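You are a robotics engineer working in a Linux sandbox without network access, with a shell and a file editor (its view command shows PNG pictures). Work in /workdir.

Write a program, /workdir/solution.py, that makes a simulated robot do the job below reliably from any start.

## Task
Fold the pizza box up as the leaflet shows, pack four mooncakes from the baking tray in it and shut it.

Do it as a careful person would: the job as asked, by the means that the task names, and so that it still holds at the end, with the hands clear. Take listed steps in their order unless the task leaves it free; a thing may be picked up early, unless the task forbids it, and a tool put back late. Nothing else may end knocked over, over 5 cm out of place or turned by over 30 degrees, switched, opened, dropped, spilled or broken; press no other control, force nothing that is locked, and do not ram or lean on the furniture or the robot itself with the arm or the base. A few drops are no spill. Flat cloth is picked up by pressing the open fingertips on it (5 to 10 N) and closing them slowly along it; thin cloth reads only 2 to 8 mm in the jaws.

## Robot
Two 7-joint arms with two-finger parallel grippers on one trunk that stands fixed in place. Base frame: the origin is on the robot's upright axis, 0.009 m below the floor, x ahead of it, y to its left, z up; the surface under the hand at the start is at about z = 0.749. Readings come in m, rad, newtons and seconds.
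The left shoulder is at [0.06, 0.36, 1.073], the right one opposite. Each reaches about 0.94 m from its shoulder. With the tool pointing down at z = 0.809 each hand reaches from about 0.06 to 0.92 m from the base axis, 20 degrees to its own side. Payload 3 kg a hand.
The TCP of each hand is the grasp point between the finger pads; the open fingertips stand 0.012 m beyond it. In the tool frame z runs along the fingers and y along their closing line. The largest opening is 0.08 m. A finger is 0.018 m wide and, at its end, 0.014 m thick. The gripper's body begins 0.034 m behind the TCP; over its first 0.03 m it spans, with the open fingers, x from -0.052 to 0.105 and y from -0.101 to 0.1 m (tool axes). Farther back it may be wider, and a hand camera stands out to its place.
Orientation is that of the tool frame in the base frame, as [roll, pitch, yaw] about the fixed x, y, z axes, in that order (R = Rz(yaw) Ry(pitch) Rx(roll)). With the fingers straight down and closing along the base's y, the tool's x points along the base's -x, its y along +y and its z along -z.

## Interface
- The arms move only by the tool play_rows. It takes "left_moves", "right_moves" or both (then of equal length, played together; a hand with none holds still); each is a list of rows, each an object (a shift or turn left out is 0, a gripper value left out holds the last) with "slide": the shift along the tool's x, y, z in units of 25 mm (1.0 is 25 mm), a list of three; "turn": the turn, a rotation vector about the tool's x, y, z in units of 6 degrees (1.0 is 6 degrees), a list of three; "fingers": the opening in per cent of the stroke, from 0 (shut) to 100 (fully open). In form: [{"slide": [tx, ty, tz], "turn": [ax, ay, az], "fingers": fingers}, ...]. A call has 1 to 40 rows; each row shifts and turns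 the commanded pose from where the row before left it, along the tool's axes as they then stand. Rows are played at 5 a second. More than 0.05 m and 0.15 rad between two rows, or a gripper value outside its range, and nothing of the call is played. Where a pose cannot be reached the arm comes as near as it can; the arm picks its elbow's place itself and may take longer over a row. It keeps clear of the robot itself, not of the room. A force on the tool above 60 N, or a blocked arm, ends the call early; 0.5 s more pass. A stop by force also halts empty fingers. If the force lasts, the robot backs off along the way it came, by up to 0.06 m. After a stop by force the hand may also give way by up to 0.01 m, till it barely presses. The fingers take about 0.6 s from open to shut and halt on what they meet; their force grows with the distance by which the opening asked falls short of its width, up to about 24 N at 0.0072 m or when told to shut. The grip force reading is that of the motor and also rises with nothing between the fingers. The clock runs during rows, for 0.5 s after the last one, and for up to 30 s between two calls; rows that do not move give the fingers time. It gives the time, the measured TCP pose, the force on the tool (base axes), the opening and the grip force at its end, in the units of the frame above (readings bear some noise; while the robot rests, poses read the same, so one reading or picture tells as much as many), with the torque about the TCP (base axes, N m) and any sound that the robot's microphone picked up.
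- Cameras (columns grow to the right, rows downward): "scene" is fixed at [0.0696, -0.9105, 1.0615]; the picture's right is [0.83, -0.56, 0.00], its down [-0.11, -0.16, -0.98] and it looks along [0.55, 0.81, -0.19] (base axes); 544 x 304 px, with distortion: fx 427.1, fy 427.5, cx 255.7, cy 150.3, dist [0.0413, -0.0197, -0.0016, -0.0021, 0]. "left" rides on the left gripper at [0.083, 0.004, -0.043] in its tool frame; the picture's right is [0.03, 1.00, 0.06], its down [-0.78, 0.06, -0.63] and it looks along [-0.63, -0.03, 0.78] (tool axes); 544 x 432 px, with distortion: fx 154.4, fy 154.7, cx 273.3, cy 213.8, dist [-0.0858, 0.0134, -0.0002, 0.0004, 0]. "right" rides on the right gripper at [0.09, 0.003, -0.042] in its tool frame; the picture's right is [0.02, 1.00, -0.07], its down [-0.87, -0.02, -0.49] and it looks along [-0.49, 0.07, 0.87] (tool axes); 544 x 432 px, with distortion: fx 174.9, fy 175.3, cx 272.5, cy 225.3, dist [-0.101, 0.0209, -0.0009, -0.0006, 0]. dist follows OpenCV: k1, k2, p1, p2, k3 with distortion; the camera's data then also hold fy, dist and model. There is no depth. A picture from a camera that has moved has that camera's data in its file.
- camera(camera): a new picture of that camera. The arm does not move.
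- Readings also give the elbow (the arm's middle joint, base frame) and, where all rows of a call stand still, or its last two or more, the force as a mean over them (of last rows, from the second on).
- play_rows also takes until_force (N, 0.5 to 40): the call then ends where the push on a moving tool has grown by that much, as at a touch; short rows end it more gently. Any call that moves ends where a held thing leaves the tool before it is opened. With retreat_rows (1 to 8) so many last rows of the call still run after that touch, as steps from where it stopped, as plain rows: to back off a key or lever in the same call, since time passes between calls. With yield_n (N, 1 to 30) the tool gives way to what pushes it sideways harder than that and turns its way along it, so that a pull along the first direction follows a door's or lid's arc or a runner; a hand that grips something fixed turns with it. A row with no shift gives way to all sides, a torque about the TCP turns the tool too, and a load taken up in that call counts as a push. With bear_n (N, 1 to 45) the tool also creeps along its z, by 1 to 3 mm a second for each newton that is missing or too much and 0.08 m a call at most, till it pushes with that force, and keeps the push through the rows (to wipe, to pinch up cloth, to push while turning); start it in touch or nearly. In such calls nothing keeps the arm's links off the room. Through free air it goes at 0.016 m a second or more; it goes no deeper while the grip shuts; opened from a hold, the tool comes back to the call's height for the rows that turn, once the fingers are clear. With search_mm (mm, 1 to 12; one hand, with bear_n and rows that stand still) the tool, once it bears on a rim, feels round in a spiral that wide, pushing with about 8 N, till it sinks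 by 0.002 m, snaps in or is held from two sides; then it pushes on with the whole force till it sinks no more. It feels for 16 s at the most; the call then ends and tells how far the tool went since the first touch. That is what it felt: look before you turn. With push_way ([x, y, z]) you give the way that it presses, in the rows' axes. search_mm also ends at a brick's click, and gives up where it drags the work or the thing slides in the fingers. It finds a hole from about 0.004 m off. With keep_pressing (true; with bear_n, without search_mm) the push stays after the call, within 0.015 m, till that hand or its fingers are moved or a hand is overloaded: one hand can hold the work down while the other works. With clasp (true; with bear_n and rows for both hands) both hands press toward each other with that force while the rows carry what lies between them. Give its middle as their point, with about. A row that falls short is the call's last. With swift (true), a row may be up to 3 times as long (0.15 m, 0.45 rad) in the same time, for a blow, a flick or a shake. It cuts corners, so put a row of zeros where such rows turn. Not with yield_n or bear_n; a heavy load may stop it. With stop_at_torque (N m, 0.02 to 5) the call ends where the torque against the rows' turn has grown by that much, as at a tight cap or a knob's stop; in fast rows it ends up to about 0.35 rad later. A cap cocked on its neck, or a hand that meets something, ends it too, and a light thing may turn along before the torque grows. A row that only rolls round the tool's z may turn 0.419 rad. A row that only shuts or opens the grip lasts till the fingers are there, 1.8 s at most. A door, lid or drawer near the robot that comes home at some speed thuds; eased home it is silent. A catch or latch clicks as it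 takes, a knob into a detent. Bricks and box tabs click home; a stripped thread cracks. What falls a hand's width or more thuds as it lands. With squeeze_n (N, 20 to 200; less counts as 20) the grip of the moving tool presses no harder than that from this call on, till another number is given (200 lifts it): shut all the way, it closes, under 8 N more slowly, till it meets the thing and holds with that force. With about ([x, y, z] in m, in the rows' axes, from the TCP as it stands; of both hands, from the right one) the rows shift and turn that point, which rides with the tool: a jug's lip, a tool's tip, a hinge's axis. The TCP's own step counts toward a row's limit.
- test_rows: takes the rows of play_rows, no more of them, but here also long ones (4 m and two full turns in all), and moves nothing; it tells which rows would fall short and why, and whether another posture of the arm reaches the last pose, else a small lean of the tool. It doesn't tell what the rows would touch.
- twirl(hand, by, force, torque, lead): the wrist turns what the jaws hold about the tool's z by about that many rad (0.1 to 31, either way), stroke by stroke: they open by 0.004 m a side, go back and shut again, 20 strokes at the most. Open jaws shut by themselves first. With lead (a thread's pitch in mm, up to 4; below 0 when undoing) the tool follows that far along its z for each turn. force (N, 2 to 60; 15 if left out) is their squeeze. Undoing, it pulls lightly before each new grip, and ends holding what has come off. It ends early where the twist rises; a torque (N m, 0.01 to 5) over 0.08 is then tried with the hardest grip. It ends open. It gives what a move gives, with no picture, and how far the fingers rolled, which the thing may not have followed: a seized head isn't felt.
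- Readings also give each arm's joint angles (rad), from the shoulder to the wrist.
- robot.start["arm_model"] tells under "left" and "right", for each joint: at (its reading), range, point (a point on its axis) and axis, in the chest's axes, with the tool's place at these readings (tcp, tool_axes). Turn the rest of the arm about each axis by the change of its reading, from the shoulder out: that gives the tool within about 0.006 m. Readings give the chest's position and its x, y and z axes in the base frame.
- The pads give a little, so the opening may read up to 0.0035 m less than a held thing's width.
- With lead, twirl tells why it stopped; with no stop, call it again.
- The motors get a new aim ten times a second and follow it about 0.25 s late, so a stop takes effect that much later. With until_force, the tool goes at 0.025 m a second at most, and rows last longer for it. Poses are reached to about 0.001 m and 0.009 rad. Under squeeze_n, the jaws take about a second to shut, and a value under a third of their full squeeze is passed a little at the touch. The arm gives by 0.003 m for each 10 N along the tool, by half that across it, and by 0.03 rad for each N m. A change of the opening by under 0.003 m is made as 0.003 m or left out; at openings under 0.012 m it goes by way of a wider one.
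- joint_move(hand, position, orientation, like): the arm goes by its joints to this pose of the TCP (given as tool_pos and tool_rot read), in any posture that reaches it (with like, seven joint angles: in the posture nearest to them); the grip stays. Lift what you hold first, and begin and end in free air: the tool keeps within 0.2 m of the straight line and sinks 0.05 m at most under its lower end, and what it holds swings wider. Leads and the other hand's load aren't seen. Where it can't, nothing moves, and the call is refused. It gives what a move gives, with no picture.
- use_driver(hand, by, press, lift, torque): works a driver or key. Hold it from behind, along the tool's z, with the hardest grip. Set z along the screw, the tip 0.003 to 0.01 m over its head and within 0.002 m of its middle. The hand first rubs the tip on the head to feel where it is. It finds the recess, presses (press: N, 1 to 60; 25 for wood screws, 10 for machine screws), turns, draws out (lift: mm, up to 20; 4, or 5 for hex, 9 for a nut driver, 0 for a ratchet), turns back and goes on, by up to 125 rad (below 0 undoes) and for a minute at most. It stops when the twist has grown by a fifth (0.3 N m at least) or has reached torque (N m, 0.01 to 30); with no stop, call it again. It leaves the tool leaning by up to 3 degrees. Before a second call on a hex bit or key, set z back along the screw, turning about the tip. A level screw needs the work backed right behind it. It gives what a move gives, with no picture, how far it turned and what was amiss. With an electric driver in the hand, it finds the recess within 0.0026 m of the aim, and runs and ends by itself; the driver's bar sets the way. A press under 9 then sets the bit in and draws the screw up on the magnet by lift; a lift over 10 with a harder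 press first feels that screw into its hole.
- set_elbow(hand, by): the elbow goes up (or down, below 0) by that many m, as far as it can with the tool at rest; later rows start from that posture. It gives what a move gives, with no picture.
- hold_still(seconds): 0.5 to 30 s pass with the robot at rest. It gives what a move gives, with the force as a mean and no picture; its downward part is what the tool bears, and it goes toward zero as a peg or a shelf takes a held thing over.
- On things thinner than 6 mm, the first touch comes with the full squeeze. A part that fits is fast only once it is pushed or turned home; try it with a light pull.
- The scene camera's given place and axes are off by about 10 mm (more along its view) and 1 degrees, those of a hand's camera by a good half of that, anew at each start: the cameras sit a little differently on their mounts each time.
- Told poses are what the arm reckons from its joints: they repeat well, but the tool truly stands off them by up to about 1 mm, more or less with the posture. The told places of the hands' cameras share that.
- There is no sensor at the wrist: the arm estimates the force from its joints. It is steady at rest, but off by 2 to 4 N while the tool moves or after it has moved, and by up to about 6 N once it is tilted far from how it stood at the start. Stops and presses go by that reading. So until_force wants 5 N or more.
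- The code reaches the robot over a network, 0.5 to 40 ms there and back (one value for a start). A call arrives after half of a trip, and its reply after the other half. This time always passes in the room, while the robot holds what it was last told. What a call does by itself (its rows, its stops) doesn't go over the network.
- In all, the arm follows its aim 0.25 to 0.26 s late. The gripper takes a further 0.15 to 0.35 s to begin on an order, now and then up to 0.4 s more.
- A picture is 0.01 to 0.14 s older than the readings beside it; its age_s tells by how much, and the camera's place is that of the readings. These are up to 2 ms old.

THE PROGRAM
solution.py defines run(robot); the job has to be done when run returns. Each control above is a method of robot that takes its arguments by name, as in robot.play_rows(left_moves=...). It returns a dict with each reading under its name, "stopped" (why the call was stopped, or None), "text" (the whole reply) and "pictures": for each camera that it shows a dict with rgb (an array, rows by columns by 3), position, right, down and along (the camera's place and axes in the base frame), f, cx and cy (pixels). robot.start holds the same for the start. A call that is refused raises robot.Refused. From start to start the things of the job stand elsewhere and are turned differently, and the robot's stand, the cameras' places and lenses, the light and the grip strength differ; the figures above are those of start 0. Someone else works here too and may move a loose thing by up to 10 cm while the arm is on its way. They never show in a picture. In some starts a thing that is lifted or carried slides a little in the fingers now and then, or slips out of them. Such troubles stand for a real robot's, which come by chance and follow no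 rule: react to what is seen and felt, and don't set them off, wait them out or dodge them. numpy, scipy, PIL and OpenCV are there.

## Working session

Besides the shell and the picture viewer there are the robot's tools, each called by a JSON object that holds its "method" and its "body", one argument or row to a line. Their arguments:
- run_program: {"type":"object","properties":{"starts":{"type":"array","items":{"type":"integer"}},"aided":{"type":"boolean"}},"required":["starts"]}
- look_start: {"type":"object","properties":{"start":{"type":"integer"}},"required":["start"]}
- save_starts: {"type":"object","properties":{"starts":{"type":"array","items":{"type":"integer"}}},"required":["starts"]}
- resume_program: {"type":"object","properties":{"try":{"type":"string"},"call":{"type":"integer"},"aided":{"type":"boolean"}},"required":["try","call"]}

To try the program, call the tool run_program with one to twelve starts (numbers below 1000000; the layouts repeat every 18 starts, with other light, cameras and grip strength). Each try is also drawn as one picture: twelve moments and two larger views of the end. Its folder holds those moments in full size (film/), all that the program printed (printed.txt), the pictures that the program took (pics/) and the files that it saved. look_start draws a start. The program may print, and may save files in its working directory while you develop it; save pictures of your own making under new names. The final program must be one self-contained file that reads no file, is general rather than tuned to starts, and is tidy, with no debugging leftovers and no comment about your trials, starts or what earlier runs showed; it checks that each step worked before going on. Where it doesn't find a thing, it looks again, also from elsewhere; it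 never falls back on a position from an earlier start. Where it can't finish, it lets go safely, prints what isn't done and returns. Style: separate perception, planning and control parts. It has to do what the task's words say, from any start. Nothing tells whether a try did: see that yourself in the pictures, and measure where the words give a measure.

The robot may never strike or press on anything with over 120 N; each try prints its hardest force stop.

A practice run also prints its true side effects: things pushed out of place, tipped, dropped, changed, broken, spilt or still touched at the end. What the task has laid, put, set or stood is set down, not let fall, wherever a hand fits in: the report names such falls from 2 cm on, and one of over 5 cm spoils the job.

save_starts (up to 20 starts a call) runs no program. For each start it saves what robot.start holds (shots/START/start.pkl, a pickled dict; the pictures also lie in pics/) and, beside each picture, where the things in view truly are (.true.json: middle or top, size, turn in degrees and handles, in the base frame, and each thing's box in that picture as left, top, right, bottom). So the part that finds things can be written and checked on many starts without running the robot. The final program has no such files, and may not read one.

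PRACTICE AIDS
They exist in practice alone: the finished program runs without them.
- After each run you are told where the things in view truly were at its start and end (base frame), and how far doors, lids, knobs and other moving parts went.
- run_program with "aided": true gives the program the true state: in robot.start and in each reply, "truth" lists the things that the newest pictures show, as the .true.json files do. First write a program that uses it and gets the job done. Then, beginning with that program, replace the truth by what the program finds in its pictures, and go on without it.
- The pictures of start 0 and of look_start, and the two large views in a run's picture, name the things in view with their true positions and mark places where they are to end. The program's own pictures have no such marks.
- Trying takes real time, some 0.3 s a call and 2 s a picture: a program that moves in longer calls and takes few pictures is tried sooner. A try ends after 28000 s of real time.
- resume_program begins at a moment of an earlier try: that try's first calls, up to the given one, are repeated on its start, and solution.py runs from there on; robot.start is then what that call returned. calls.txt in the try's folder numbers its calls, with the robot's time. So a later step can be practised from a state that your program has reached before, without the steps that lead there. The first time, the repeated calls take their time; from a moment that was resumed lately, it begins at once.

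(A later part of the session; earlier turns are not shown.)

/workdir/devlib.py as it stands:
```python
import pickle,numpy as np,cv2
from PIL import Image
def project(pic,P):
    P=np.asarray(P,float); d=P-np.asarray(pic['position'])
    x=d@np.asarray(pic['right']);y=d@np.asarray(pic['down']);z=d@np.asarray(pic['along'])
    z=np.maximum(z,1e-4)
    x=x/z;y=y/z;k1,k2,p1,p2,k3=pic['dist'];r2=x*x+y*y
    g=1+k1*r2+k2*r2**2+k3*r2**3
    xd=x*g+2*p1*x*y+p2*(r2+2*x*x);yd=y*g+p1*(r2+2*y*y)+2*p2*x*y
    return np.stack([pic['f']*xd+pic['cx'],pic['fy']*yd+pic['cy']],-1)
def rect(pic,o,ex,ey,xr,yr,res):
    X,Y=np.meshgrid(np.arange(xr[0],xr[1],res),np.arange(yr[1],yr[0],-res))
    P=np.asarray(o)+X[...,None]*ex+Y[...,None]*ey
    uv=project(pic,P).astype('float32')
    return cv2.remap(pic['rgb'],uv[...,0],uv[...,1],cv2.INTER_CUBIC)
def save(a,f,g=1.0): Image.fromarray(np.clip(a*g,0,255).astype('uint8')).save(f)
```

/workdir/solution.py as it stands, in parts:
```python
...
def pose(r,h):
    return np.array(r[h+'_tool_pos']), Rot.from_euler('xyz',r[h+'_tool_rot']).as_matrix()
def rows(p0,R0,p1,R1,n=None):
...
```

View /workdir/tmp/a.png

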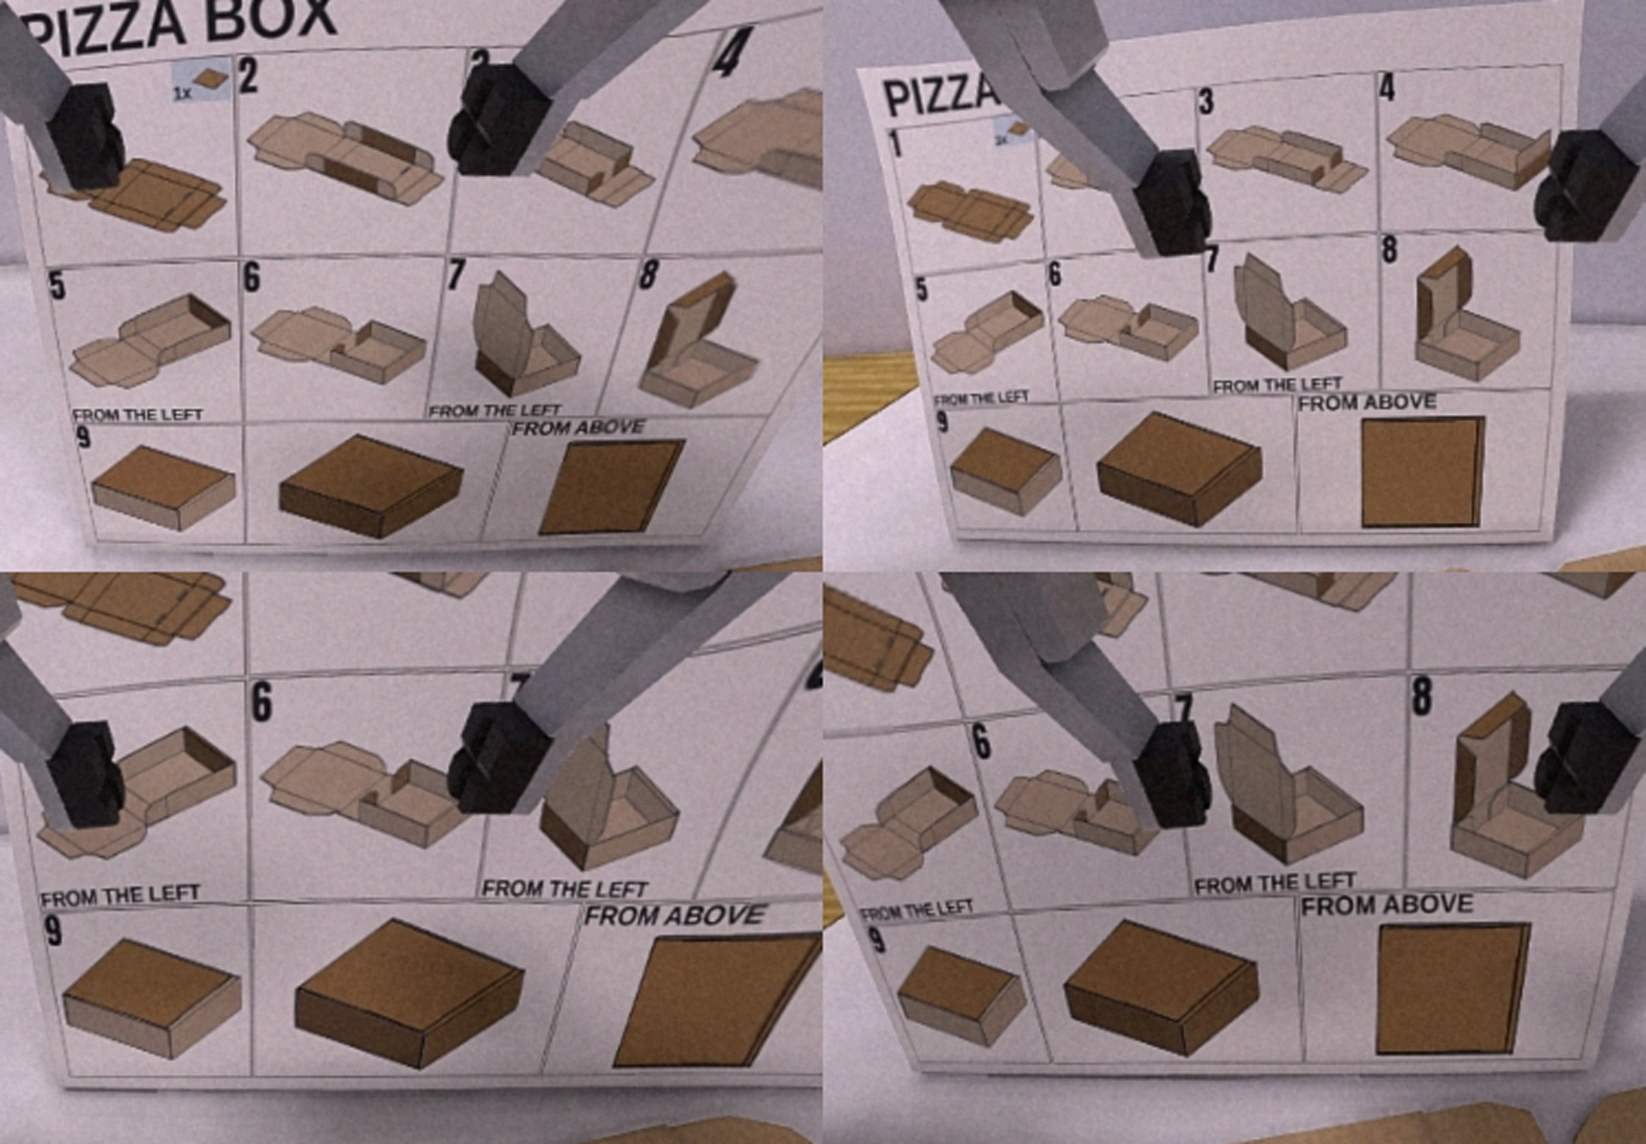

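View /workdir/tmp/b.png

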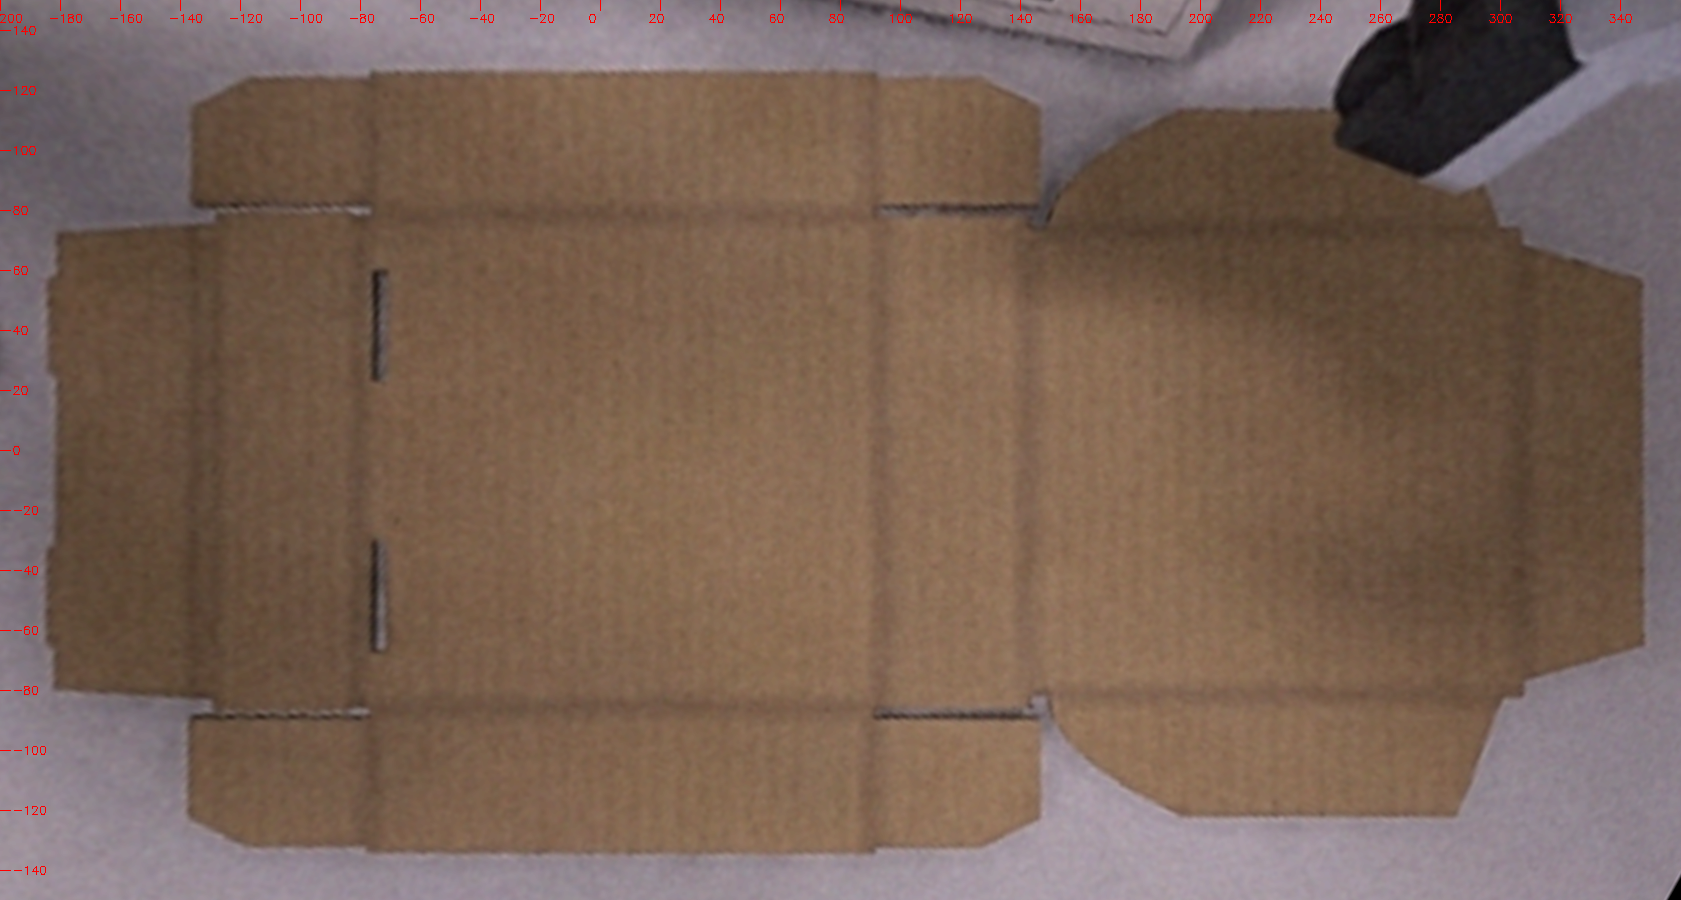

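```bash
cd /workdir; python3 - <<'EOF'
import pickle,numpy as np
from scipy.spatial.transform import Rotation as Rot
np.set_printoptions(precision=3,suppress=True,linewidth=200)
for s in range(18):
    d=pickle.load(open(f'shots/{s}/start.pkl','rb'))
    o=[]
    for h in('left','right'):
        p=np.array(d[h+'_tool_pos']);R=Rot.from_euler('xyz',d[h+'_tool_rot']).as_matrix();c=d['pictures'][h]
        o+= [p,R.T@(c['position']-p),R.T@c['along'],c['f']]
    print(s,*o,d['chest position'][2],d['pictures']['left']['rgb'].shape[:2],d['right_tool_rot'][2])
EOF
cat > dev0.py <<'EOF'
import numpy as np, pickle, json, time
from scipy.spatial.transform import Rotation as Rot
np.set_printoptions(precision=1,suppress=True,linewidth=200)
def rot(ax,a): return Rot.from_euler(ax,a,degrees=True).as_matrix()
DOWN=np.diag([-1.,1,-1])
class Dev:
    def __init__(s,robot):
        s.robot=robot; s.r=robot.start; s.P=[]; s.T={}
        if 'left_tool_pos' not in s.r: s.r=robot.hold_still(seconds=0.5)
        s.cmd={h:s.pose(h) for h in('left','right')}
        s.upd(robot.start)
    def upd(s,r):
        for t in r.get('truth',[]): s.T[t['name'].replace('pizza box ','')]=t
    def pose(s,h):
        return np.array(s.r[h+'_tool_pos'])*1000, Rot.from_euler('xyz',s.r[h+'_tool_rot']).as_matrix()
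    def pic(s,c):
        r=s.robot.camera(camera=c); s.upd(r); r['state']=s.r; s.P.append(r); pickle.dump(s.P,open('P.pkl','wb')); return r
    def rows(s,h,wps,step=30,turn=7):
        p0,R0=s.cmd[h]; out=[]
        for p1,R1 in wps:
            p1=np.array(p1,float)
            rv=Rot.from_matrix(R0.T@R1).as_rotvec()
            n=int(max(np.linalg.norm(p1-p0)/step,np.degrees(np.linalg.norm(rv))/turn))+1
            R=R0
            for i in range(n):
                out.append(dict(slide=list(R.T@(p1-p0)/n/25),turn=list(rv/n/np.radians(6))))
                R=R@Rot.from_rotvec(rv/n).as_matrix()
            p0,R0=p1,R1
        s.cmd[h]=(p0,R0)
        return out
    def go(s,h,wps,step=30,turn=7,fingers=None,**kw):
        rows=s.rows(h,wps,step,turn)
        if fingers is not None: rows[0]['fingers']=fingers
        for i in range(0,len(rows),40):
            s.r=s.robot.play_rows(**{h+'_moves':rows[i:i+40]},**kw); s.upd(s.r)
            if s.r['stopped']: break
        s.show(h)
    def show(s,h):
        p,R=s.pose(h)
        print(s.r['time'],h,p,'err',p-s.cmd[h][0],np.degrees(Rot.from_matrix(R@s.cmd[h][1].T).as_rotvec()),'F',s.r[h+'_ft_force'],s.r[h+'_gripper_width'],s.r['stopped'],s.r['text'].split('time:')[0].strip())
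EOF
cat dev0.py > solution.py; cat >> solution.py <<'EOF'
def run(robot):
    d=Dev(robot)
    d.go('left',[([500,80,950],DOWN)])
    d.r=robot.hold_still(seconds=1);d.show('left')
    d.go('left',[([500,80,950],DOWN)])
    Rr=rot('z',90)@rot('y',-55)@DOWN
    d.go('right',[([500,-80,1040],Rr)])
    d.r=robot.hold_still(seconds=1);d.show('right')
    d.pic('right')
    d.go('left',[([500,40,950],rot('z',-90)@DOWN)]);d.pic('right')
    d.go('left',[([500,-40,950],rot('z',-90)@DOWN)],step=10,fingers=30);d.pic('right');d.pic('scene')
    d.go('left',[([500,60,950],rot('z',-180)@DOWN)],fingers=0);d.pic('right')
    d.go('left',[([500,60,950],rot('z',-45)@DOWN)]);d.pic('right')
    d.go('left',[([500,100,950],rot('z',60)@DOWN)]);d.pic('right')
    d.go('right',[([420,-400,850],DOWN),([420,-400,775],DOWN)],fingers=0)
    d.go('right',[([420,-400,750],DOWN)],step=1,until_force=6)
    d.r=robot.hold_still(seconds=1);d.show('right')
    d.cmd['right']=d.pose('right')
    d.go('right',[d.cmd['right']])
    d.go('right',[d.cmd['right']])
    for i in range(4): d.go('right',[(d.cmd['right'][0]+[0,0,-1],DOWN)])
    for i in range(8): d.go('right',[(d.cmd['right'][0]+[0,0,1],DOWN)])
EOF
```

```text
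0 [0.581 0.267 1.075] [ 0.083  0.002 -0.044] [-0.628 -0.034  0.778] 154.4 [ 0.641 -0.184  1.018] [ 0.09   0.003 -0.041] [-0.489  0.067  0.87 ] 174.9 1.0732 (432, 544) 3.14
1 [0.425 0.367 1.035] [ 0.093 -0.006 -0.046] [-0.597  0.037  0.801] 180.7 [0.562 0.018 1.005] [ 0.086  0.004 -0.043] [-0.503 -0.039  0.863] 205.6 1.0729 (432, 544) -3.138
2 [0.609 0.282 1.032] [ 0.091  0.005 -0.044] [-0.621 -0.     0.784] 193.9 [ 0.463 -0.235  1.03 ] [ 0.088 -0.001 -0.04 ] [-0.54  -0.026  0.842] 168.6 1.0729 (432, 544) 3.141
3 [0.49  0.414 1.074] [ 0.092  0.    -0.047] [-0.494 -0.048  0.868] 189.6 [ 0.48  -0.07   1.023] [ 0.093 -0.001 -0.045] [-0.614  0.057  0.787] 172.9 1.0729 (432, 544) -3.14
4 [0.547 0.24  0.973] [ 0.091 -0.    -0.046] [-0.495 -0.008  0.869] 183.0 [ 0.631 -0.196  1.022] [ 0.085  0.002 -0.042] [-0.572  0.058  0.818] 278.3 1.073 (432, 544) -3.141
5 [0.501 0.45  1.072] [ 0.095  0.    -0.047] [-0.614  0.004  0.789] 175.1 [ 0.485 -0.007  1.069] [ 0.089  0.001 -0.045] [-0.493 -0.055  0.868] 189.8 1.073 (432, 544) 3.142
6 [0.595 0.316 1.009] [ 0.091  0.001 -0.047] [-0.539 -0.04   0.841] 186.1 [ 0.532 -0.238  0.975] [ 0.085  0.    -0.046] [-0.617  0.039  0.786] 176.6 1.0732 (432, 544) -3.142
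7 [0.529 0.418 1.064] [ 0.086 -0.003 -0.047] [-0.621 -0.039  0.783] 189.1 [ 0.528 -0.159  1.047] [ 0.09   0.004 -0.041] [-0.531  0.001  0.847] 172.0 1.0729 (432, 544) 3.141
8 [0.613 0.15  1.03 ] [ 0.093 -0.007 -0.047] [-0.562  0.039  0.826] 182.2 [ 0.5   -0.281  1.047] [ 0.086 -0.002 -0.042] [-0.525 -0.014  0.851] 166.3 1.0729 (432, 544) 3.14
9 [0.532 0.248 1.042] [ 0.093 -0.003 -0.048] [-0.548  0.012  0.836] 269.2 [ 0.561 -0.191  1.047] [ 0.089 -0.002 -0.044] [-0.564 -0.045  0.825] 182.4 1.0729 (432, 544) -3.142
10 [0.529 0.22  1.07 ] [ 0.086  0.005 -0.047] [-0.513  0.043  0.858] 199.4 [ 0.531 -0.226  1.004] [ 0.089  0.003 -0.045] [-0.593 -0.002  0.805] 201.7 1.0731 (432, 544) 3.14
11 [0.511 0.171 0.987] [ 0.086 -0.006 -0.045] [-0.516  0.014  0.857] 182.1 [ 0.546 -0.208  1.02 ] [ 0.084  0.004 -0.047] [-0.615 -0.025  0.788] 158.8 1.0729 (432, 544) -3.14
12 [0.539 0.201 1.023] [ 0.083  0.004 -0.042] [-0.52  -0.042  0.853] 183.4 [ 0.51  -0.249  0.982] [ 0.084 -0.006 -0.044] [-0.493  0.063  0.867] 184.9 1.0729 (432, 544) -3.14
13 [0.516 0.215 1.067] [ 0.089 -0.003 -0.045] [-0.599 -0.012  0.801] 172.1 [ 0.575 -0.272  0.988] [ 0.084  0.005 -0.041] [-0.597  0.052  0.8  ] 187.7 1.0729 (432, 544) -3.14
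14 [0.507 0.182 0.994] [ 0.089 -0.008 -0.044] [-0.57  -0.036  0.821] 171.6 [ 0.64  -0.258  1.004] [ 0.086  0.002 -0.043] [-0.523 -0.025  0.852] 174.6 1.073 (432, 544) -3.141
15 [0.615 0.13  1.038] [ 0.089 -0.001 -0.048] [-0.578 -0.011  0.816] 207.2 [ 0.473 -0.288  0.973] [ 0.082 -0.001 -0.041] [-0.591 -0.063  0.804] 295.7 1.0728 (432, 544) 3.142
16 [0.552 0.427 1.074] [ 0.084  0.002 -0.044] [-0.57  -0.066  0.819] 145.8 [ 0.477 -0.083  1.074] [ 0.092  0.005 -0.045] [-0.488  0.004  0.873] 195.3 1.0729 (432, 544) 3.141
17 [0.519 0.222 0.982] [ 0.091 -0.008 -0.043] [-0.571 -0.053  0.819] 187.3 [ 0.564 -0.228  1.048] [ 0.086  0.    -0.045] [-0.517 -0.022  0.856] 164.8 1.0729 (432, 544) -3.14
```

{"method": "run_program", "body": {
  "starts": [0],
  "aided": true
}}

```text
start 0: the program ran to its end; ended at 48 s after 34 calls; force stops 0; side effects: none; picture: runs/003_start0/film.png
truly, at the start (base frame, m): pizza box middle [0.562, -0.139, 0.75], turned -159.0 degrees; mooncake middle [0.57, 0.201, 0.764], turned 138.0 degrees; pizza box inside top [0.562, -0.141, 0.752], turned -159.0 degrees; mooncake middle [0.432, 0.214, 0.764], turned 69.0 degrees; mooncake middle [0.504, 0.127, 0.764], turned -104.0 degrees; mooncake middle [0.471, 0.26, 0.764], turned -56.0 degrees; pizza box left back ear middle [0.699, -0.205, 0.75], turned to 0.0 degrees (shut 90.0, open 0.0); pizza box back wall middle [0.601, -0.243, 0.75], turned to -0.0 degrees (shut 90.0, open 0.0); pizza box left side middle [0.661, -0.102, 0.75], turned to 0.0 degrees (shut 90.0, open 0.0); box leaflet middle [0.809, -0.042, 0.882], turned -80.0 degrees; pizza box left lid wing middle [0.729, -0.311, 0.75], turned to 0.0 degrees (shut 90.0, open 0.0); pizza box lid middle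 [0.638, -0.342, 0.75], turned to 0.0 degrees (shut 90.0, open 0.0); pizza box right back ear middle [0.502, -0.279, 0.75], turned to 0.0 degrees (shut 90.0, open 0.0); pizza box right side middle [0.463, -0.176, 0.75], turned to 0.0 degrees (shut 90.0, open 0.0); pizza box left front ear middle [0.621, 0.003, 0.75], turned to -0.0 degrees (shut 90.0, open 0.0); pizza box front wall middle [0.523, -0.035, 0.75], turned to -0.0 degrees (shut 90.0, open 0.0)
truly, at the end (base frame, m): pizza box middle [0.562, -0.139, 0.75], turned -159.0 degrees; mooncake middle [0.57, 0.201, 0.764], turned 138.0 degrees; pizza box inside top [0.562, -0.141, 0.752], turned -159.0 degrees; mooncake middle [0.432, 0.214, 0.764], turned 69.0 degrees; mooncake middle [0.504, 0.127, 0.764], turned -104.0 degrees; mooncake middle [0.471, 0.26, 0.764], turned -56.0 degrees; pizza box right lid wing middle [0.55, -0.378, 0.75], turned to 0.0 degrees (shut 90.0, open 0.0); pizza box right back ear middle [0.502, -0.279, 0.75], turned to 0.0 degrees (shut 90.0, open 0.0); pizza box inner wall middle [0.504, 0.015, 0.75], turned to 0.0 degrees (shut 90.0, open 0.0); baking tray middle [0.503, 0.195, 0.755], turned 46.0 degrees; pizza box lid middle [0.638, -0.342, 0.75], turned to 0.0 degrees (shut 90.0, open 0.0); pizza box wall top middle [0.513, -0.01, 0.75], turned to -0.0 degrees (shut 90.0, open 0.0); pizza box right side middle [0.463, -0.176, 0.75], turned to 0.0 degrees (shut 90.0, open 0.0); pizza box back wall middle [0.601, -0.243, 0.75], turned to -0.0 degrees (shut 90.0, open 0.0); pizza box front wall middle [0.523, -0.035, 0.75], turned to -0.0 degrees (shut 90.0, open 0.0); pizza box left front ear middle [0.621, 0.003, 0.75], turned to -0.0 degrees (shut 90.0, open 0.0)
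truly, parts that move: pizza box left back ear turns from 90 (shut) to 0 (open) degrees: 0 at the start, 0 to 0 on the way, 0 at the end; pizza box back wall turns from 90 (shut) to 0 (open) degrees: -0 at the start, -0 to -0 on the way, -0 at the end; pizza box left side turns from 90 (shut) to 0 (open) degrees: 0 at the start, 0 to 0 on the way, 0 at the end; pizza box left lid wing turns from 90 (shut) to 0 (open) degrees: 0 at the start, 0 to 0 on the way, 0 at the end; pizza box lid turns from 90 (shut) to 0 (open) degrees: 0 at the start, 0 to 0 on the way, 0 at the end; pizza box right back ear turns from 90 (shut) to 0 (open) degrees: 0 at the start, 0 to 0 on the way, 0 at the end; pizza box right side turns from 90 (shut) to 0 (open) degrees: 0 at the start, 0 to 0 on the way, 0 at the end; pizza box left front ear turns from 90 (shut) to 0 (open) degrees: -0 at the start, -0 to -0 on the way, -0 at the end
ne 
7.9 right [ 499.7  -79.7 1040.5] err [-0.3  0.3  0.5] [ 0.  -0.2  0. ] F [-1.3, 0.6, -1.3] 0.0799 None 
9.4 right [ 500.2  -80.1 1040.4] err [ 0.2 -0.1  0.4] [0.  0.1 0. ] F [-1.0, -0.4, -2.0] 0.0799 None 
12.6 left [499.9  40.8 949.8] err [-0.1  0.8 -0.2] [-0.  -0.2 -0.3] F [-0.5, 0.6, 0.3] 0.0799 None 
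16.4 left [499.5 -39.8 949.7] err [-0.5  0.2 -0.3] [-0.3 -0.1  0. ] F [-0.1, 2.1, 0.5] 0.0243 None 
19.6 left [499.5  60.4 950.2] err [-0.5  0.4  0.2] [-0.  -0.1 -0.2] F [0.5, -0.2, 0.2] 0.0 None 
24.1 left [499.8  60.7 949.8] err [-0.2  0.7 -0.2] [-0.2 -0.1  0.2] F [0.5, 0.3, 1.1] 0.0 None 
28.0 left [499.5 100.2 950.1] err [-0.5  0.2  0.1] [-0.  -0.   0.1] F [-1.2, -0.4, 0.4] 0.0 None 
32.1 right [ 420.6 -399.8  775.6] err [0.6 0.2 0.6] [-0.1 -0.1  0.4] F [-1.6, 0.8, -0.9] 0.0 None 
36.0 right [ 420.1 -400.5  761.1] err [ 0.1 -0.5 11.1] [ 0.  -0.1  0.3] F [-0.9, 0.7, -0.1] 0.0 stopped in row 17 (right hand): the force on the tool changed by as much as was asked; the commanded pose now lies on the row's line, as far along as the tool got 
37.6 right [ 420.1 -400.5  761.1] err [ 0.1 -0.5 11.1] [ 0.  -0.1  0.3] F [-0.9, 0.7, -0.1] 0.0 None 
38.3 right [ 420.1 -400.5  761.1] err [0. 0. 0.] [0. 0. 0.] F [-0.9, 0.8, -0.1] 0.0 None 
39.0 right [ 420.1 -400.5  761.1] err [0. 0. 0.] [0. 0. 0.] F [-1.0, 0.9, -0.1] 0.0 None 
39.7 right [ 420.1 -400.5  761.1] err [0. 0. 1.] [ 0.  -0.1 -0.2] F [-0.9, 0.9, 3.3] 0.0 None 
40.5 right [ 420.1 -400.5  761.1] err [0. 0. 2.] [ 0.  -0.1 -0.2] F [-1.8, 1.1, 6.1] 0.0 None 
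41.2 right [ 420.1 -400.5  761.1] err [0. 0. 3.] [ 0.  -0.1 -0.2] F [-2.5, 0.8, 9.5] 0.0 None 
41.9 right [ 420.1 -400.5  761.1] err [0. 0. 4.] [ 0.  -0.1 -0.2] F [-3.2, 1.1, 12.4] 0.0 None 
42.6 right [ 420.1 -400.5  761.1] err [0. 0. 3.] [ 0.  -0.1 -0.2] F [-2.3, 1.1, 8.7] 0.0 None 
43.3 right [ 420.1 -400.5  761.1] err [0. 0. 2.] [ 0.  -0.1 -0.2] F [-1.4, 1.0, 6.1] 0.0 None 
44.1 right [ 420.1 -400.5  761.1] err [0. 0. 1.] [ 0.  -0.1 -0.2] F [-0.4, 1.2, 2.6] 0.0 None 
44.8 right [ 420.  -400.6  761.1] err [-0.1 -0.1  0. ] [ 0.  -0.1 -0.2] F [-0.1, 1.0, -0.2] 0.0 None 
45.5 right [ 420.1 -400.5  762.1] err [0. 0. 0.] [ 0.  -0.1 -0.2] F [-0.3, 1.8, -0.2] 0.0 None 
46.2 right [ 420.8 -399.6  763.3] err [0.7 0.9 0.2] [ 0.  -0.2 -0.2] F [0.6, 1.4, -1.4] 0.0 None 
47.0 right [ 420.4 -400.3  764.5] err [0.3 0.2 0.4] [ 0.  -0.2 -0.2] F [0.2, 1.1, -1.8] 0.0 None 
47.7 right [ 420.5 -400.3  765.3] err [0.4 0.2 0.2] [ 0.  -0.1 -0.2] F [0.1, 1.3, -2.6] 0.0 None
```

```bash
cd /workdir; cat >> devlib.py <<'EOF'
def sheet(run,idx=None,cols=3,g=1.8,out='tmp/a.png',scale=1,crop=None):
    import glob
    P=pickle.load(open(glob.glob(f'runs/{run:03d}_*/P.pkl')[0],'rb'))
    ims=[]
    for i,p in enumerate(P):
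        if idx is not None and i not in idx: continue
        (c,pic),=p['pictures'].items(); a=pic['rgb']
        if c!='scene': a=a[::-1,::-1]
        b=np.zeros((432,544,3),'uint8'); b[:a.shape[0]]=np.clip(a*g,0,255)
        if crop: b=b[crop[1]:crop[3],crop[0]:crop[2]].copy()
        if scale!=1: b=cv2.resize(b,None,fx=scale,fy=scale,interpolation=cv2.INTER_CUBIC if scale>1 else cv2.INTER_AREA)
        cv2.putText(b,str(i)+' '+str(p.get('tag','')),(5,15),0,0.5,(255,255,0)); ims.append(b)
    while len(ims)%cols: ims.append(ims[0]*0)
    save(np.vstack([np.hstack(ims[i:i+cols]) for i in range(0,len(ims),cols)]),out)
    return P
EOF
python3 -c "
from devlib import *
sheet(3,[0,1,2,4,5,6])"
```

```text
(no output)
```

View /workdir/tmp/a.png

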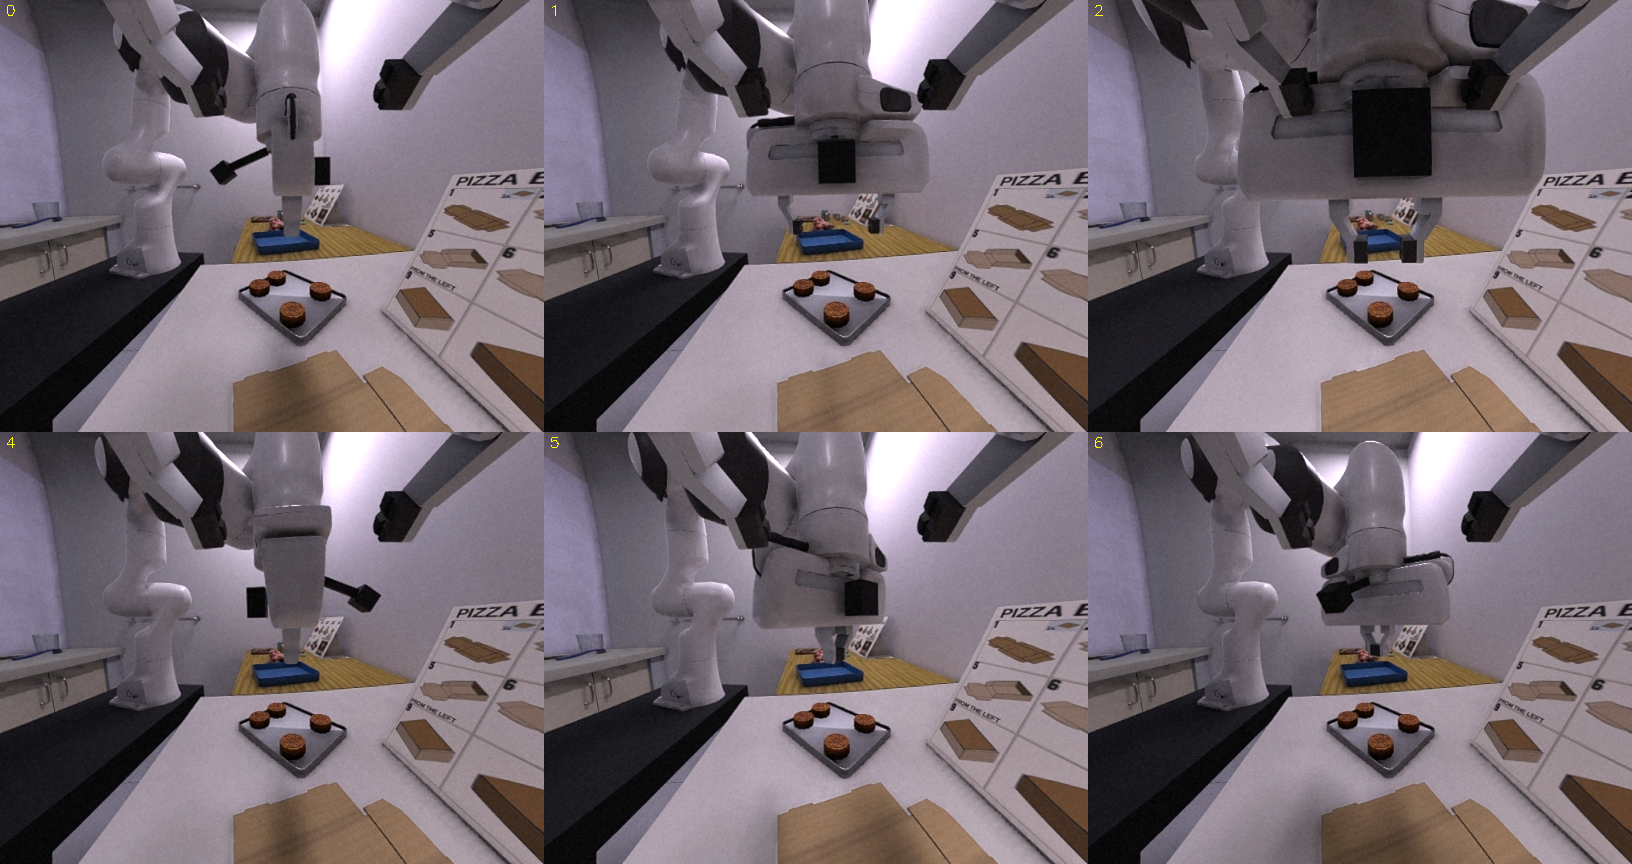

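```bash
cd /workdir; cat >> dev0.py <<'EOF'
    def frame(s):
        T=s.T; c=np.array(T['pizza box']['centre'])*1000
        loc={'back wall':(86.6,0),'front wall':(-86.6,0),'left side':(0,81.6),'right side':(0,-81.6)}
        s.Rb=rot('z',T['pizza box']['yaw']+90)
        est=[c]+[np.array(T[k]['pivot'])*1000-s.Rb@[*v,0] for k,v in loc.items() if k in T]
        est=[e for e in est if np.linalg.norm(e-c)<2.5]
        s.ob=np.mean(est,0); s.ob[2]=s.z0
    def ori(s,cam,lean_to=0,lean=0):
        a=np.radians(lean_to)
        return s.Rb@Rot.from_rotvec(np.radians(lean)*np.array([-np.sin(a),np.cos(a),0])).as_matrix()@rot('z',cam+180)@DOWN
    def at(s,p,R,tip=(0,0,12)):
        return s.ob+s.Rb@np.array(p,float)-R@np.array(tip,float),R
    def ang(s,tag=''):
        n={'left side':'LS','right side':'RS','left front ear':'LFE','right front ear':'RFE','front wall':'FW','wall top':'WT','inner wall':'IW','left back ear':'LBE','right back ear':'RBE','back wall':'BW','lid':'LID','left lid wing':'LW','right lid wing':'RW','lid flap':'FL'}
        live={t['name'].replace('pizza box ','') for t in s.last}
        b=s.T['pizza box']
        print('   #',tag,b['centre'],b['yaw'],b['tilt'],' '.join(f"{v}{'=' if k in live else '~'}{s.T[k]['now']:.0f}" for k,v in n.items() if k in s.T and (abs(s.T[k]['now'])>0.5)))
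    def upd(s,r):
        if 'truth' in r: s.last=r['truth']
        for t in r.get('truth',[]): s.T[t['name'].replace('pizza box ','')]=t
    def touch(s,h,v,f=6,step=1):
        p0,R=s.cmd[h]; v=s.Rb@np.array(v,float)
        s.go(h,[(p0+v,R)],step=step,until_force=f)
        if s.r['stopped']:
            u=v/np.linalg.norm(v); s.cmd[h]=(p0+u*((s.pose(h)[0]-p0)@u),R)
        print('   touch at',s.Rb.T@(s.cmd[h][0]-s.ob))
    def rel(s,h,v,**kw):
        s.go(h,[(s.cmd[h][0]+s.Rb@np.array(v,float),s.cmd[h][1])],**kw)
    def show(s,h):
        p,R=s.pose(h); B=s.Rb.T
        print(s.r['time'],h[0],B@(p-s.ob),'err',B@(p-s.cmd[h][0]),'F',B@s.r[h+'_ft_force'],s.r['text'].split('time:')[0].strip()[:90],s.r.get('sound',''))
EOF
cat dev0.py > solution.py; cat >> solution.py <<'EOF'
def run(robot):
    d=Dev(robot); d.z0=749.1; d.frame()
    Rr=d.ori(0,0,20)
    d.go('right',[d.at([65,0,100],Rr),d.at([65,0,8],Rr,(9,0,12))],fingers=50)
    d.touch('right',[0,0,-10]); d.rel('right',[0,0,-5])
    Rl=d.ori(180,-90,6); tip=(0,40,12)
    if (d.Rb.T@Rl@[0,1,0])[1]>0: tip=(0,-40,12)
    d.go('left',[d.at([-45,-137,100],Rl,tip),d.at([-45,-137,6],Rl,tip)])
    d.touch('left',[0,0,-10]); d.rel('left',[0,0,0.3]); d.pic('left');d.pic('right')
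    d.touch('left',[0,12,0],f=5,step=0.5); d.ang()
    p=d.Rb.T@(d.cmd['left'][0]+Rl@tip-d.ob); print(p)
    r=abs(p[1])-81.6-1
    for a in (5,10,20,30,45,60):
        d.go('left',[d.at([-45,-81.6-r*np.cos(np.radians(a)),p[2]+r*np.sin(np.radians(a))-a/30],Rl,tip)],step=2); d.ang(a)
    d.pic('left');d.pic('right')
    d.rel('left',[0,-40,0],step=5); d.ang('free')
    d.go('left',[d.at([-45,-155,70],Rl,tip)])
    Rl=d.ori(180)
    d.go('left',[d.at([-45,-155,70],Rl)],fingers=0)
    d.go('left',[d.at([-45,-155,6],Rl)])
    d.go('left',[d.at([-45,-125,8],Rl),d.at([-45,-105,25],Rl)],step=5);d.ang('push')
    d.rel('left',[0,-40,0],step=8); d.ang('free')
    for y,z in ((-90,30),(-75,30),(-60,26),(-50,18)):
        d.go('left',[d.at([-45,y,z],Rl)],step=5);d.ang('push')
        d.go('left',[d.at([-45,-140,30],Rl)],step=10); d.ang('free')
    d.r=robot.hold_still(seconds=10);d.upd(d.r);d.ang('10s')
    d.pic('left');d.pic('right')
EOF
```

```text
(no output)
```

{"method": "run_program", "body": {
  "starts": [0],
  "aided": true
}}

```text
start 0: the program ran to its end; ended at 71 s after 34 calls; force stops 0; side effects: cake box is still touched; picture: runs/004_start0/film.png
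truly, at the start (base frame, m): pizza box middle [0.562, -0.139, 0.75], turned -159.0 degrees; mooncake middle [0.57, 0.201, 0.764], turned 138.0 degrees; pizza box inside top [0.562, -0.141, 0.752], turned -159.0 degrees; mooncake middle [0.432, 0.214, 0.764], turned 69.0 degrees; mooncake middle [0.504, 0.127, 0.764], turned -104.0 degrees; mooncake middle [0.471, 0.26, 0.764], turned -56.0 degrees; pizza box left back ear middle [0.699, -0.205, 0.75], turned to 0.0 degrees (shut 90.0, open 0.0); pizza box back wall middle [0.601, -0.243, 0.75], turned to -0.0 degrees (shut 90.0, open 0.0); pizza box left side middle [0.661, -0.102, 0.75], turned to 0.0 degrees (shut 90.0, open 0.0); box leaflet middle [0.809, -0.042, 0.882], turned -80.0 degrees; pizza box left lid wing middle [0.729, -0.311, 0.75], turned to 0.0 degrees (shut 90.0, open 0.0); pizza box lid middle [0.638, -0.342, 0.75], turned to 0.0 degrees (shut 90.0, open 0.0); pizza box right back ear middle [0.502, -0.279, 0.75], turned to 0.0 degrees (shut 90.0, open 0.0); pizza box right side middle [0.463, -0.176, 0.75], turned to 0.0 degrees (shut 90.0, open 0.0); pizza box left front ear middle [0.621, 0.003, 0.75], turned to -0.0 degrees (shut 90.0, open 0.0); pizza box front wall middle [0.523, -0.035, 0.75], turned to -0.0 degrees (shut 90.0, open 0.0)
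truly, at the end (base frame, m): pizza box middle [0.563, -0.139, 0.75], turned -159.0 degrees; mooncake middle [0.57, 0.201, 0.764], turned 138.0 degrees; pizza box inside top [0.563, -0.141, 0.752], turned -159.0 degrees; mooncake middle [0.432, 0.214, 0.764], turned 69.0 degrees; mooncake middle [0.504, 0.127, 0.764], turned -104.0 degrees; mooncake middle [0.471, 0.26, 0.764], turned -56.0 degrees; pizza box back wall middle [0.602, -0.243, 0.75], turned to 0.0 degrees (shut 90.0, open 0.0); pizza box left back ear middle [0.7, -0.205, 0.75], turned to 0.0 degrees (shut 90.0, open 0.0); pizza box right back ear middle [0.503, -0.28, 0.75], turned to 0.0 degrees (shut 90.0, open 0.0); pizza box left side middle [0.662, -0.102, 0.75], turned to 0.0 degrees (shut 90.0, open 0.0); pizza box right side middle [0.464, -0.177, 0.75], turned to 0.0 degrees (shut 90.0, open 0.0); pizza box lid middle [0.639, -0.341, 0.75], turned to -0.0 degrees (shut 90.0, open 0.0); pizza box right front ear middle [0.424, -0.071, 0.75], turned to -0.0 degrees (shut 90.0, open 0.0); pizza box front wall middle [0.524, -0.036, 0.75], turned to -0.0 degrees (shut 90.0, open 0.0); pizza box left lid wing middle [0.73, -0.31, 0.75], turned to 0.0 degrees (shut 90.0, open 0.0); pizza box right lid wing middle [0.551, -0.378, 0.75], turned to 0.0 degrees (shut 90.0, open 0.0)
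truly, parts that move: pizza box left back ear turns from 90 (shut) to 0 (open) degrees: 0 at the start, 0 to 0 on the way, 0 at the end; pizza box back wall turns from 90 (shut) to 0 (open) degrees: -0 at the start, -0 to -0 on the way, 0 at the end; pizza box left side turns from 90 (shut) to 0 (open) degrees: 0 at the start, 0 to 0 on the way, 0 at the end; pizza box left lid wing turns from 90 (shut) to 0 (open) degrees: 0 at the start, 0 to 0 on the way, 0 at the end; pizza box lid turns from 90 (shut) to 0 (open) degrees: 0 at the start, 0 to 0 on the way, -0 at the end; pizza box right back ear turns from 90 (shut) to 0 (open) degrees: 0 at the start, 0 to 0 on the way, 0 at the end; pizza box right side turns from 90 (shut) to 0 (open) degrees: 0 at the start, 0 to 0 on the way, 0 at the end; pizza box left front ear turns from 90 (shut) to 0 (open) degrees: -0 at the start, -0 to -0 on the way, -0 at the end
[ 0.2 -0.4  1. ]  
   touch at [-45.  -98.5  12.1]
14.9 l [-62.7 -85.4 120.5] err [-17.7  13.1 108.1] F [ 0.2 -0.4  1. ]  
20.3 l [-62.7 -85.4 120.5] err [-17.7   1.1 108.1] F [ 0.2 -0.4  1.1]  
   touch at [-45.  -86.5  12.4]
   #  [0.562, -0.139, 0.75] -159.0 0 
[ -45.  -125.    -3.7]
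21.2 l [-62.6 -85.3 120.5] err [-17.6  -0.  104.6] F [ 0.2 -0.4  1. ]  
   # 5 [0.562, -0.139, 0.75] -159.0 0 
22.1 l [-63.  -84.5 124.8] err [-18.    0.3 105.4] F [ 0.4 -0.9 -0.8]  
   # 10 [0.562, -0.139, 0.75] -159.0 0 
23.5 l [-62.8 -83.3 127.1] err [-17.8  -0.4 100.8] F [ 0.2 -0.5 -0.5]  
   # 20 [0.562, -0.139, 0.75] -159.0 0 
24.8 l [-62.8 -83.3 127. ] err [-17.8  -3.5  94.4] F [ 0.2 -0.5 -0.5]  
   # 30 [0.562, -0.139, 0.75] -159.0 0 
26.5 l [-62.8 -83.3 127. ] err [-17.8 -10.3  86.1] F [ 0.2 -0.5 -0.4]  
   # 45 [0.562, -0.139, 0.75] -159.0 0 
28.2 l [-62.8 -83.3 127. ] err [-17.8 -19.   79.9] F [ 0.2 -0.6 -0.5]  
   # 60 [0.563, -0.139, 0.75] -159.0 0 
30.4 l [ -60.7 -123.7  127.2] err [-15.7 -19.4  80.1] F [-0.5  0.5 -0.4]  
   # free [0.563, -0.139, 0.75] -159.0 0 
31.3 l [ -59.7 -135.8  165.8] err [-14.7 -19.3  79.7] F [ 0.3  0.5 -1.1]  
32.3 l [ -57.2 -174.2  162. ] err [-12.2 -19.2  80. ] F [-0.3  0.4  1. ]  
33.4 l [ -57.1 -175.    98.9] err [-12.1 -20.   80.9] F [0.4 0.2 1.4]  
36.5 l [ -60.1 -124.5  117.7] err [-15.1 -19.5  80.7] F [-0.8 -0.6 -0.7]  
   # push [0.563, -0.139, 0.75] -159.0 0 
38.0 l [ -57.9 -164.9  116.9] err [-12.9 -19.9  79.9] F [1.  1.4 0.9]  
   # free [0.563, -0.139, 0.75] -159.0 0 
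41.0 l [ -61.1 -109.6  121.3] err [-16.1 -19.6  79.3] F [-0.8 -0.1  0.2]  
   # push [0.563, -0.139, 0.75] -159.0 0 
42.5 l [ -58.  -159.4  122.1] err [-13.  -19.4  80.1] F [-0.4  1.8  0.8]  
   # free [0.563, -0.139, 0.75] -159.0 0 
45.8 l [-61.6 -99.3 121.7] err [-16.6 -24.3  79.7] F [-0.  -0.9  0.5]  
   # push [0.563, -0.139, 0.75] -159.0 0 
47.7 l [ -57.8 -164.1  122.3] err [-12.8 -24.1  80.3] F [-0.5  0.5  1.6]  
   # free [0.563, -0.139, 0.75] -159.0 0 
51.2 l [-62.  -99.4 118.7] err [-17.  -39.4  80.7] F [-0.7 -1.2  1.7]  
   # push [0.563, -0.139, 0.75] -159.0 0 
53.6 l [ -56.8 -179.7  123.6] err [-11.8 -39.7  81.6] F [-1.3  1.4  0. ]  
   # free [0.563, -0.139, 0.75] -159.0 0 
57.7 l [ -61.6 -100.5  112.9] err [-16.6 -50.5  82.9] F [ 0.6 -2.4  0.4]  
   # push [0.563, -0.139, 0.75] -159.0 0 
60.2 l [ -56.2 -190.5  124.8] err [-11.2 -50.5  82.8] F [-0.7  1.8  0.9]  
   # free [0.563, -0.139, 0.75] -159.0 0 
   # 10s [0.563, -0.139, 0.75] -159.0 0
```

```bash
cd /workdir; head -12 runs/004*/printed.txt; python3 -c "
from devlib import *
P=sheet(4,[0,1],cols=2); print(P[0]['state']['text'])
a=np.array(Image.open('tmp/a.png')); import glob
b=np.array(Image.open(sorted(glob.glob('runs/004*/film/*'))[4]).convert('RGB')); print(b.shape)
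c=np.zeros((432,b.shape[1],3)); c[:b.shape[0]]=b*1.8
save(np.hstack([a,c]),'tmp/a.png')
"
```

```text
4.5 r [60.3  0.3 22.7] err [-0.3  0.3  0.3] F [-1.2  0.7  0. ]  
7.0 r [60.5 -0.2 17.4] err [-0.1 -0.2  5. ] F [-0.8 -0.6 -1.2]  
   touch at [60.6 -0.  17.4]
7.8 r [60.5 -0.1 17.2] err [-0.2 -0.1  4.8] F [-1.9 -4.6 10.7]  
11.5 l [-62.7 -85.4 126.3] err [-17.7  13.1 104.2] F [-0.3  0.4  1.1]  
14.2 l [-62.6 -85.3 120.5] err [-17.6  13.2 108.4] F [ 0.2 -0.4  1. ]  
   touch at [-45.  -98.5  12.1]
14.9 l [-62.7 -85.4 120.5] err [-17.7  13.1 108.1] F [ 0.2 -0.4  1. ]  
20.3 l [-62.7 -85.4 120.5] err [-17.7   1.1 108.1] F [ 0.2 -0.4  1.1]  
   touch at [-45.  -86.5  12.4]
   #  [0.562, -0.139, 0.75] -159.0 0 
[ -45.  -125.    -3.7]
time: 14.9
left_tool_pos: [0.4594, -0.1111, 0.8696]
left_tool_rot: [3.038, 0.002, 2.004]
left_ft_force: [-0.3, -0.3, 1.0]
left_ft_torque: [-0.16, 0.04, -0.07]
left_gripper_width: 0.0799
left_finger_force: 0.0
left_joint angles: [0.567, 0.496, 0.328, 1.97, -0.394, 0.705, 0.019]
left_elbow: [0.2299, 0.2202, 1.3139]
right_tool_pos: [0.5835, -0.1955, 0.7663]
right_tool_rot: [-3.142, 0.345, -1.204]
right_ft_force: [-3.8, 0.4, 10.1]
right_ft_torque: [-0.2, 0.09, 0.15]
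right_gripper_width: 0.04
right_finger_force: 0.0
right_joint angles: [-0.129, 0.62, 0.368, 2.143, 0.274, 0.492, -2.004]
right_elbow: [0.3082, -0.362, 1.2849]
left joints allow a turn about the tool's z of: [0.0, -1.222]
chest position: [-0.0004, 0.0001, 1.0732]
chest axes: [[1.0, 0.0, 0.0003], [0.0, 1.0, -0.0001], [-0.0003, 0.0001, 1.0]]
(400, 640, 3)
```

View /workdir/tmp/a.png

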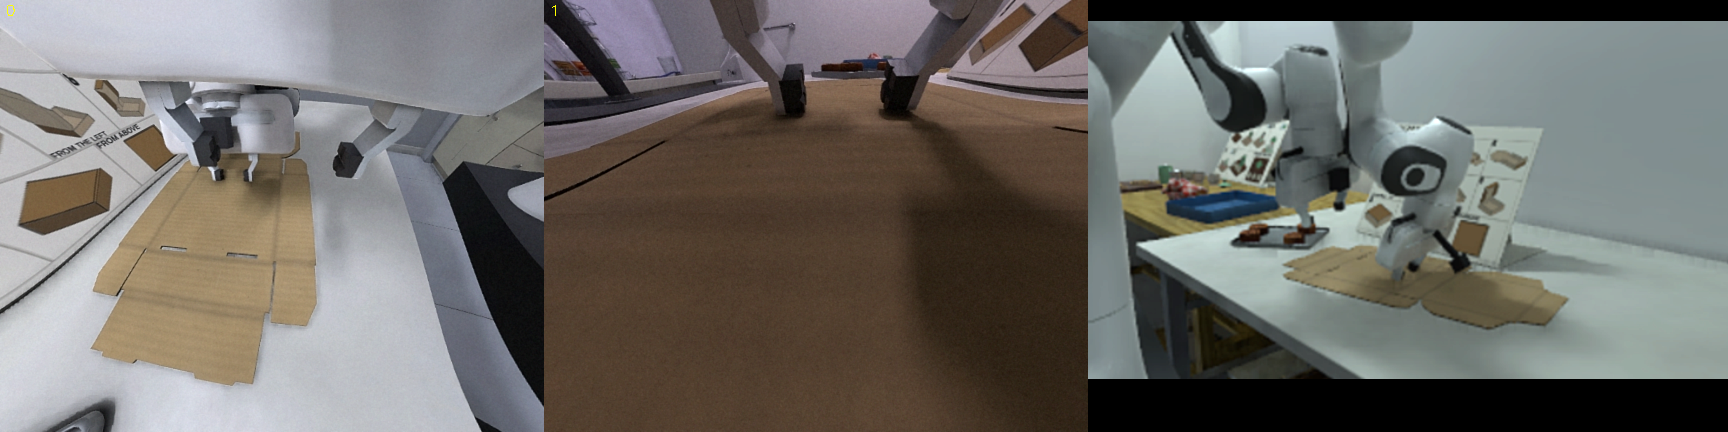

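```bash
cd /workdir; cat dev0.py > solution.py; cat >> solution.py <<'EOF'
def run(robot):
    d=Dev(robot); d.z0=749.1; d.Rb=rot('z',-90); d.ob=np.array([520,-100,850.])
    def test(h,wps,**kw):
        c=d.cmd[h]; rows=d.rows(h,wps[:1],1000,1000)+d.rows(h,wps[1:],**kw); d.cmd[h]=c
        r=robot.test_rows(**{h+'_moves':rows}); print({k:v for k,v in r.items() if k not in('truth','pictures')})
    d.go('right',[d.at([65,0,0],d.ori(0))])
    d.go('left',[d.at([-200,0,0],d.ori(180))])
    test('left',[d.at([-135,0,0],d.ori(180)),d.at([55,0,0],d.ori(180))],step=5.01)
    test('left',[d.at([-135,0,0],d.ori(180,180,20)),d.at([55,0,0],d.ori(180,180,20))],step=5.01)
    test('left',[d.at([-185,0,0],d.ori(-90)),d.at([5,0,0],d.ori(-90))],step=5.01)
    d.go('left',[d.at([-30,0,0],d.ori(180))],step=10); print(d.r['text'])
    d.pic('scene')
EOF
```

```text
(no output)
```

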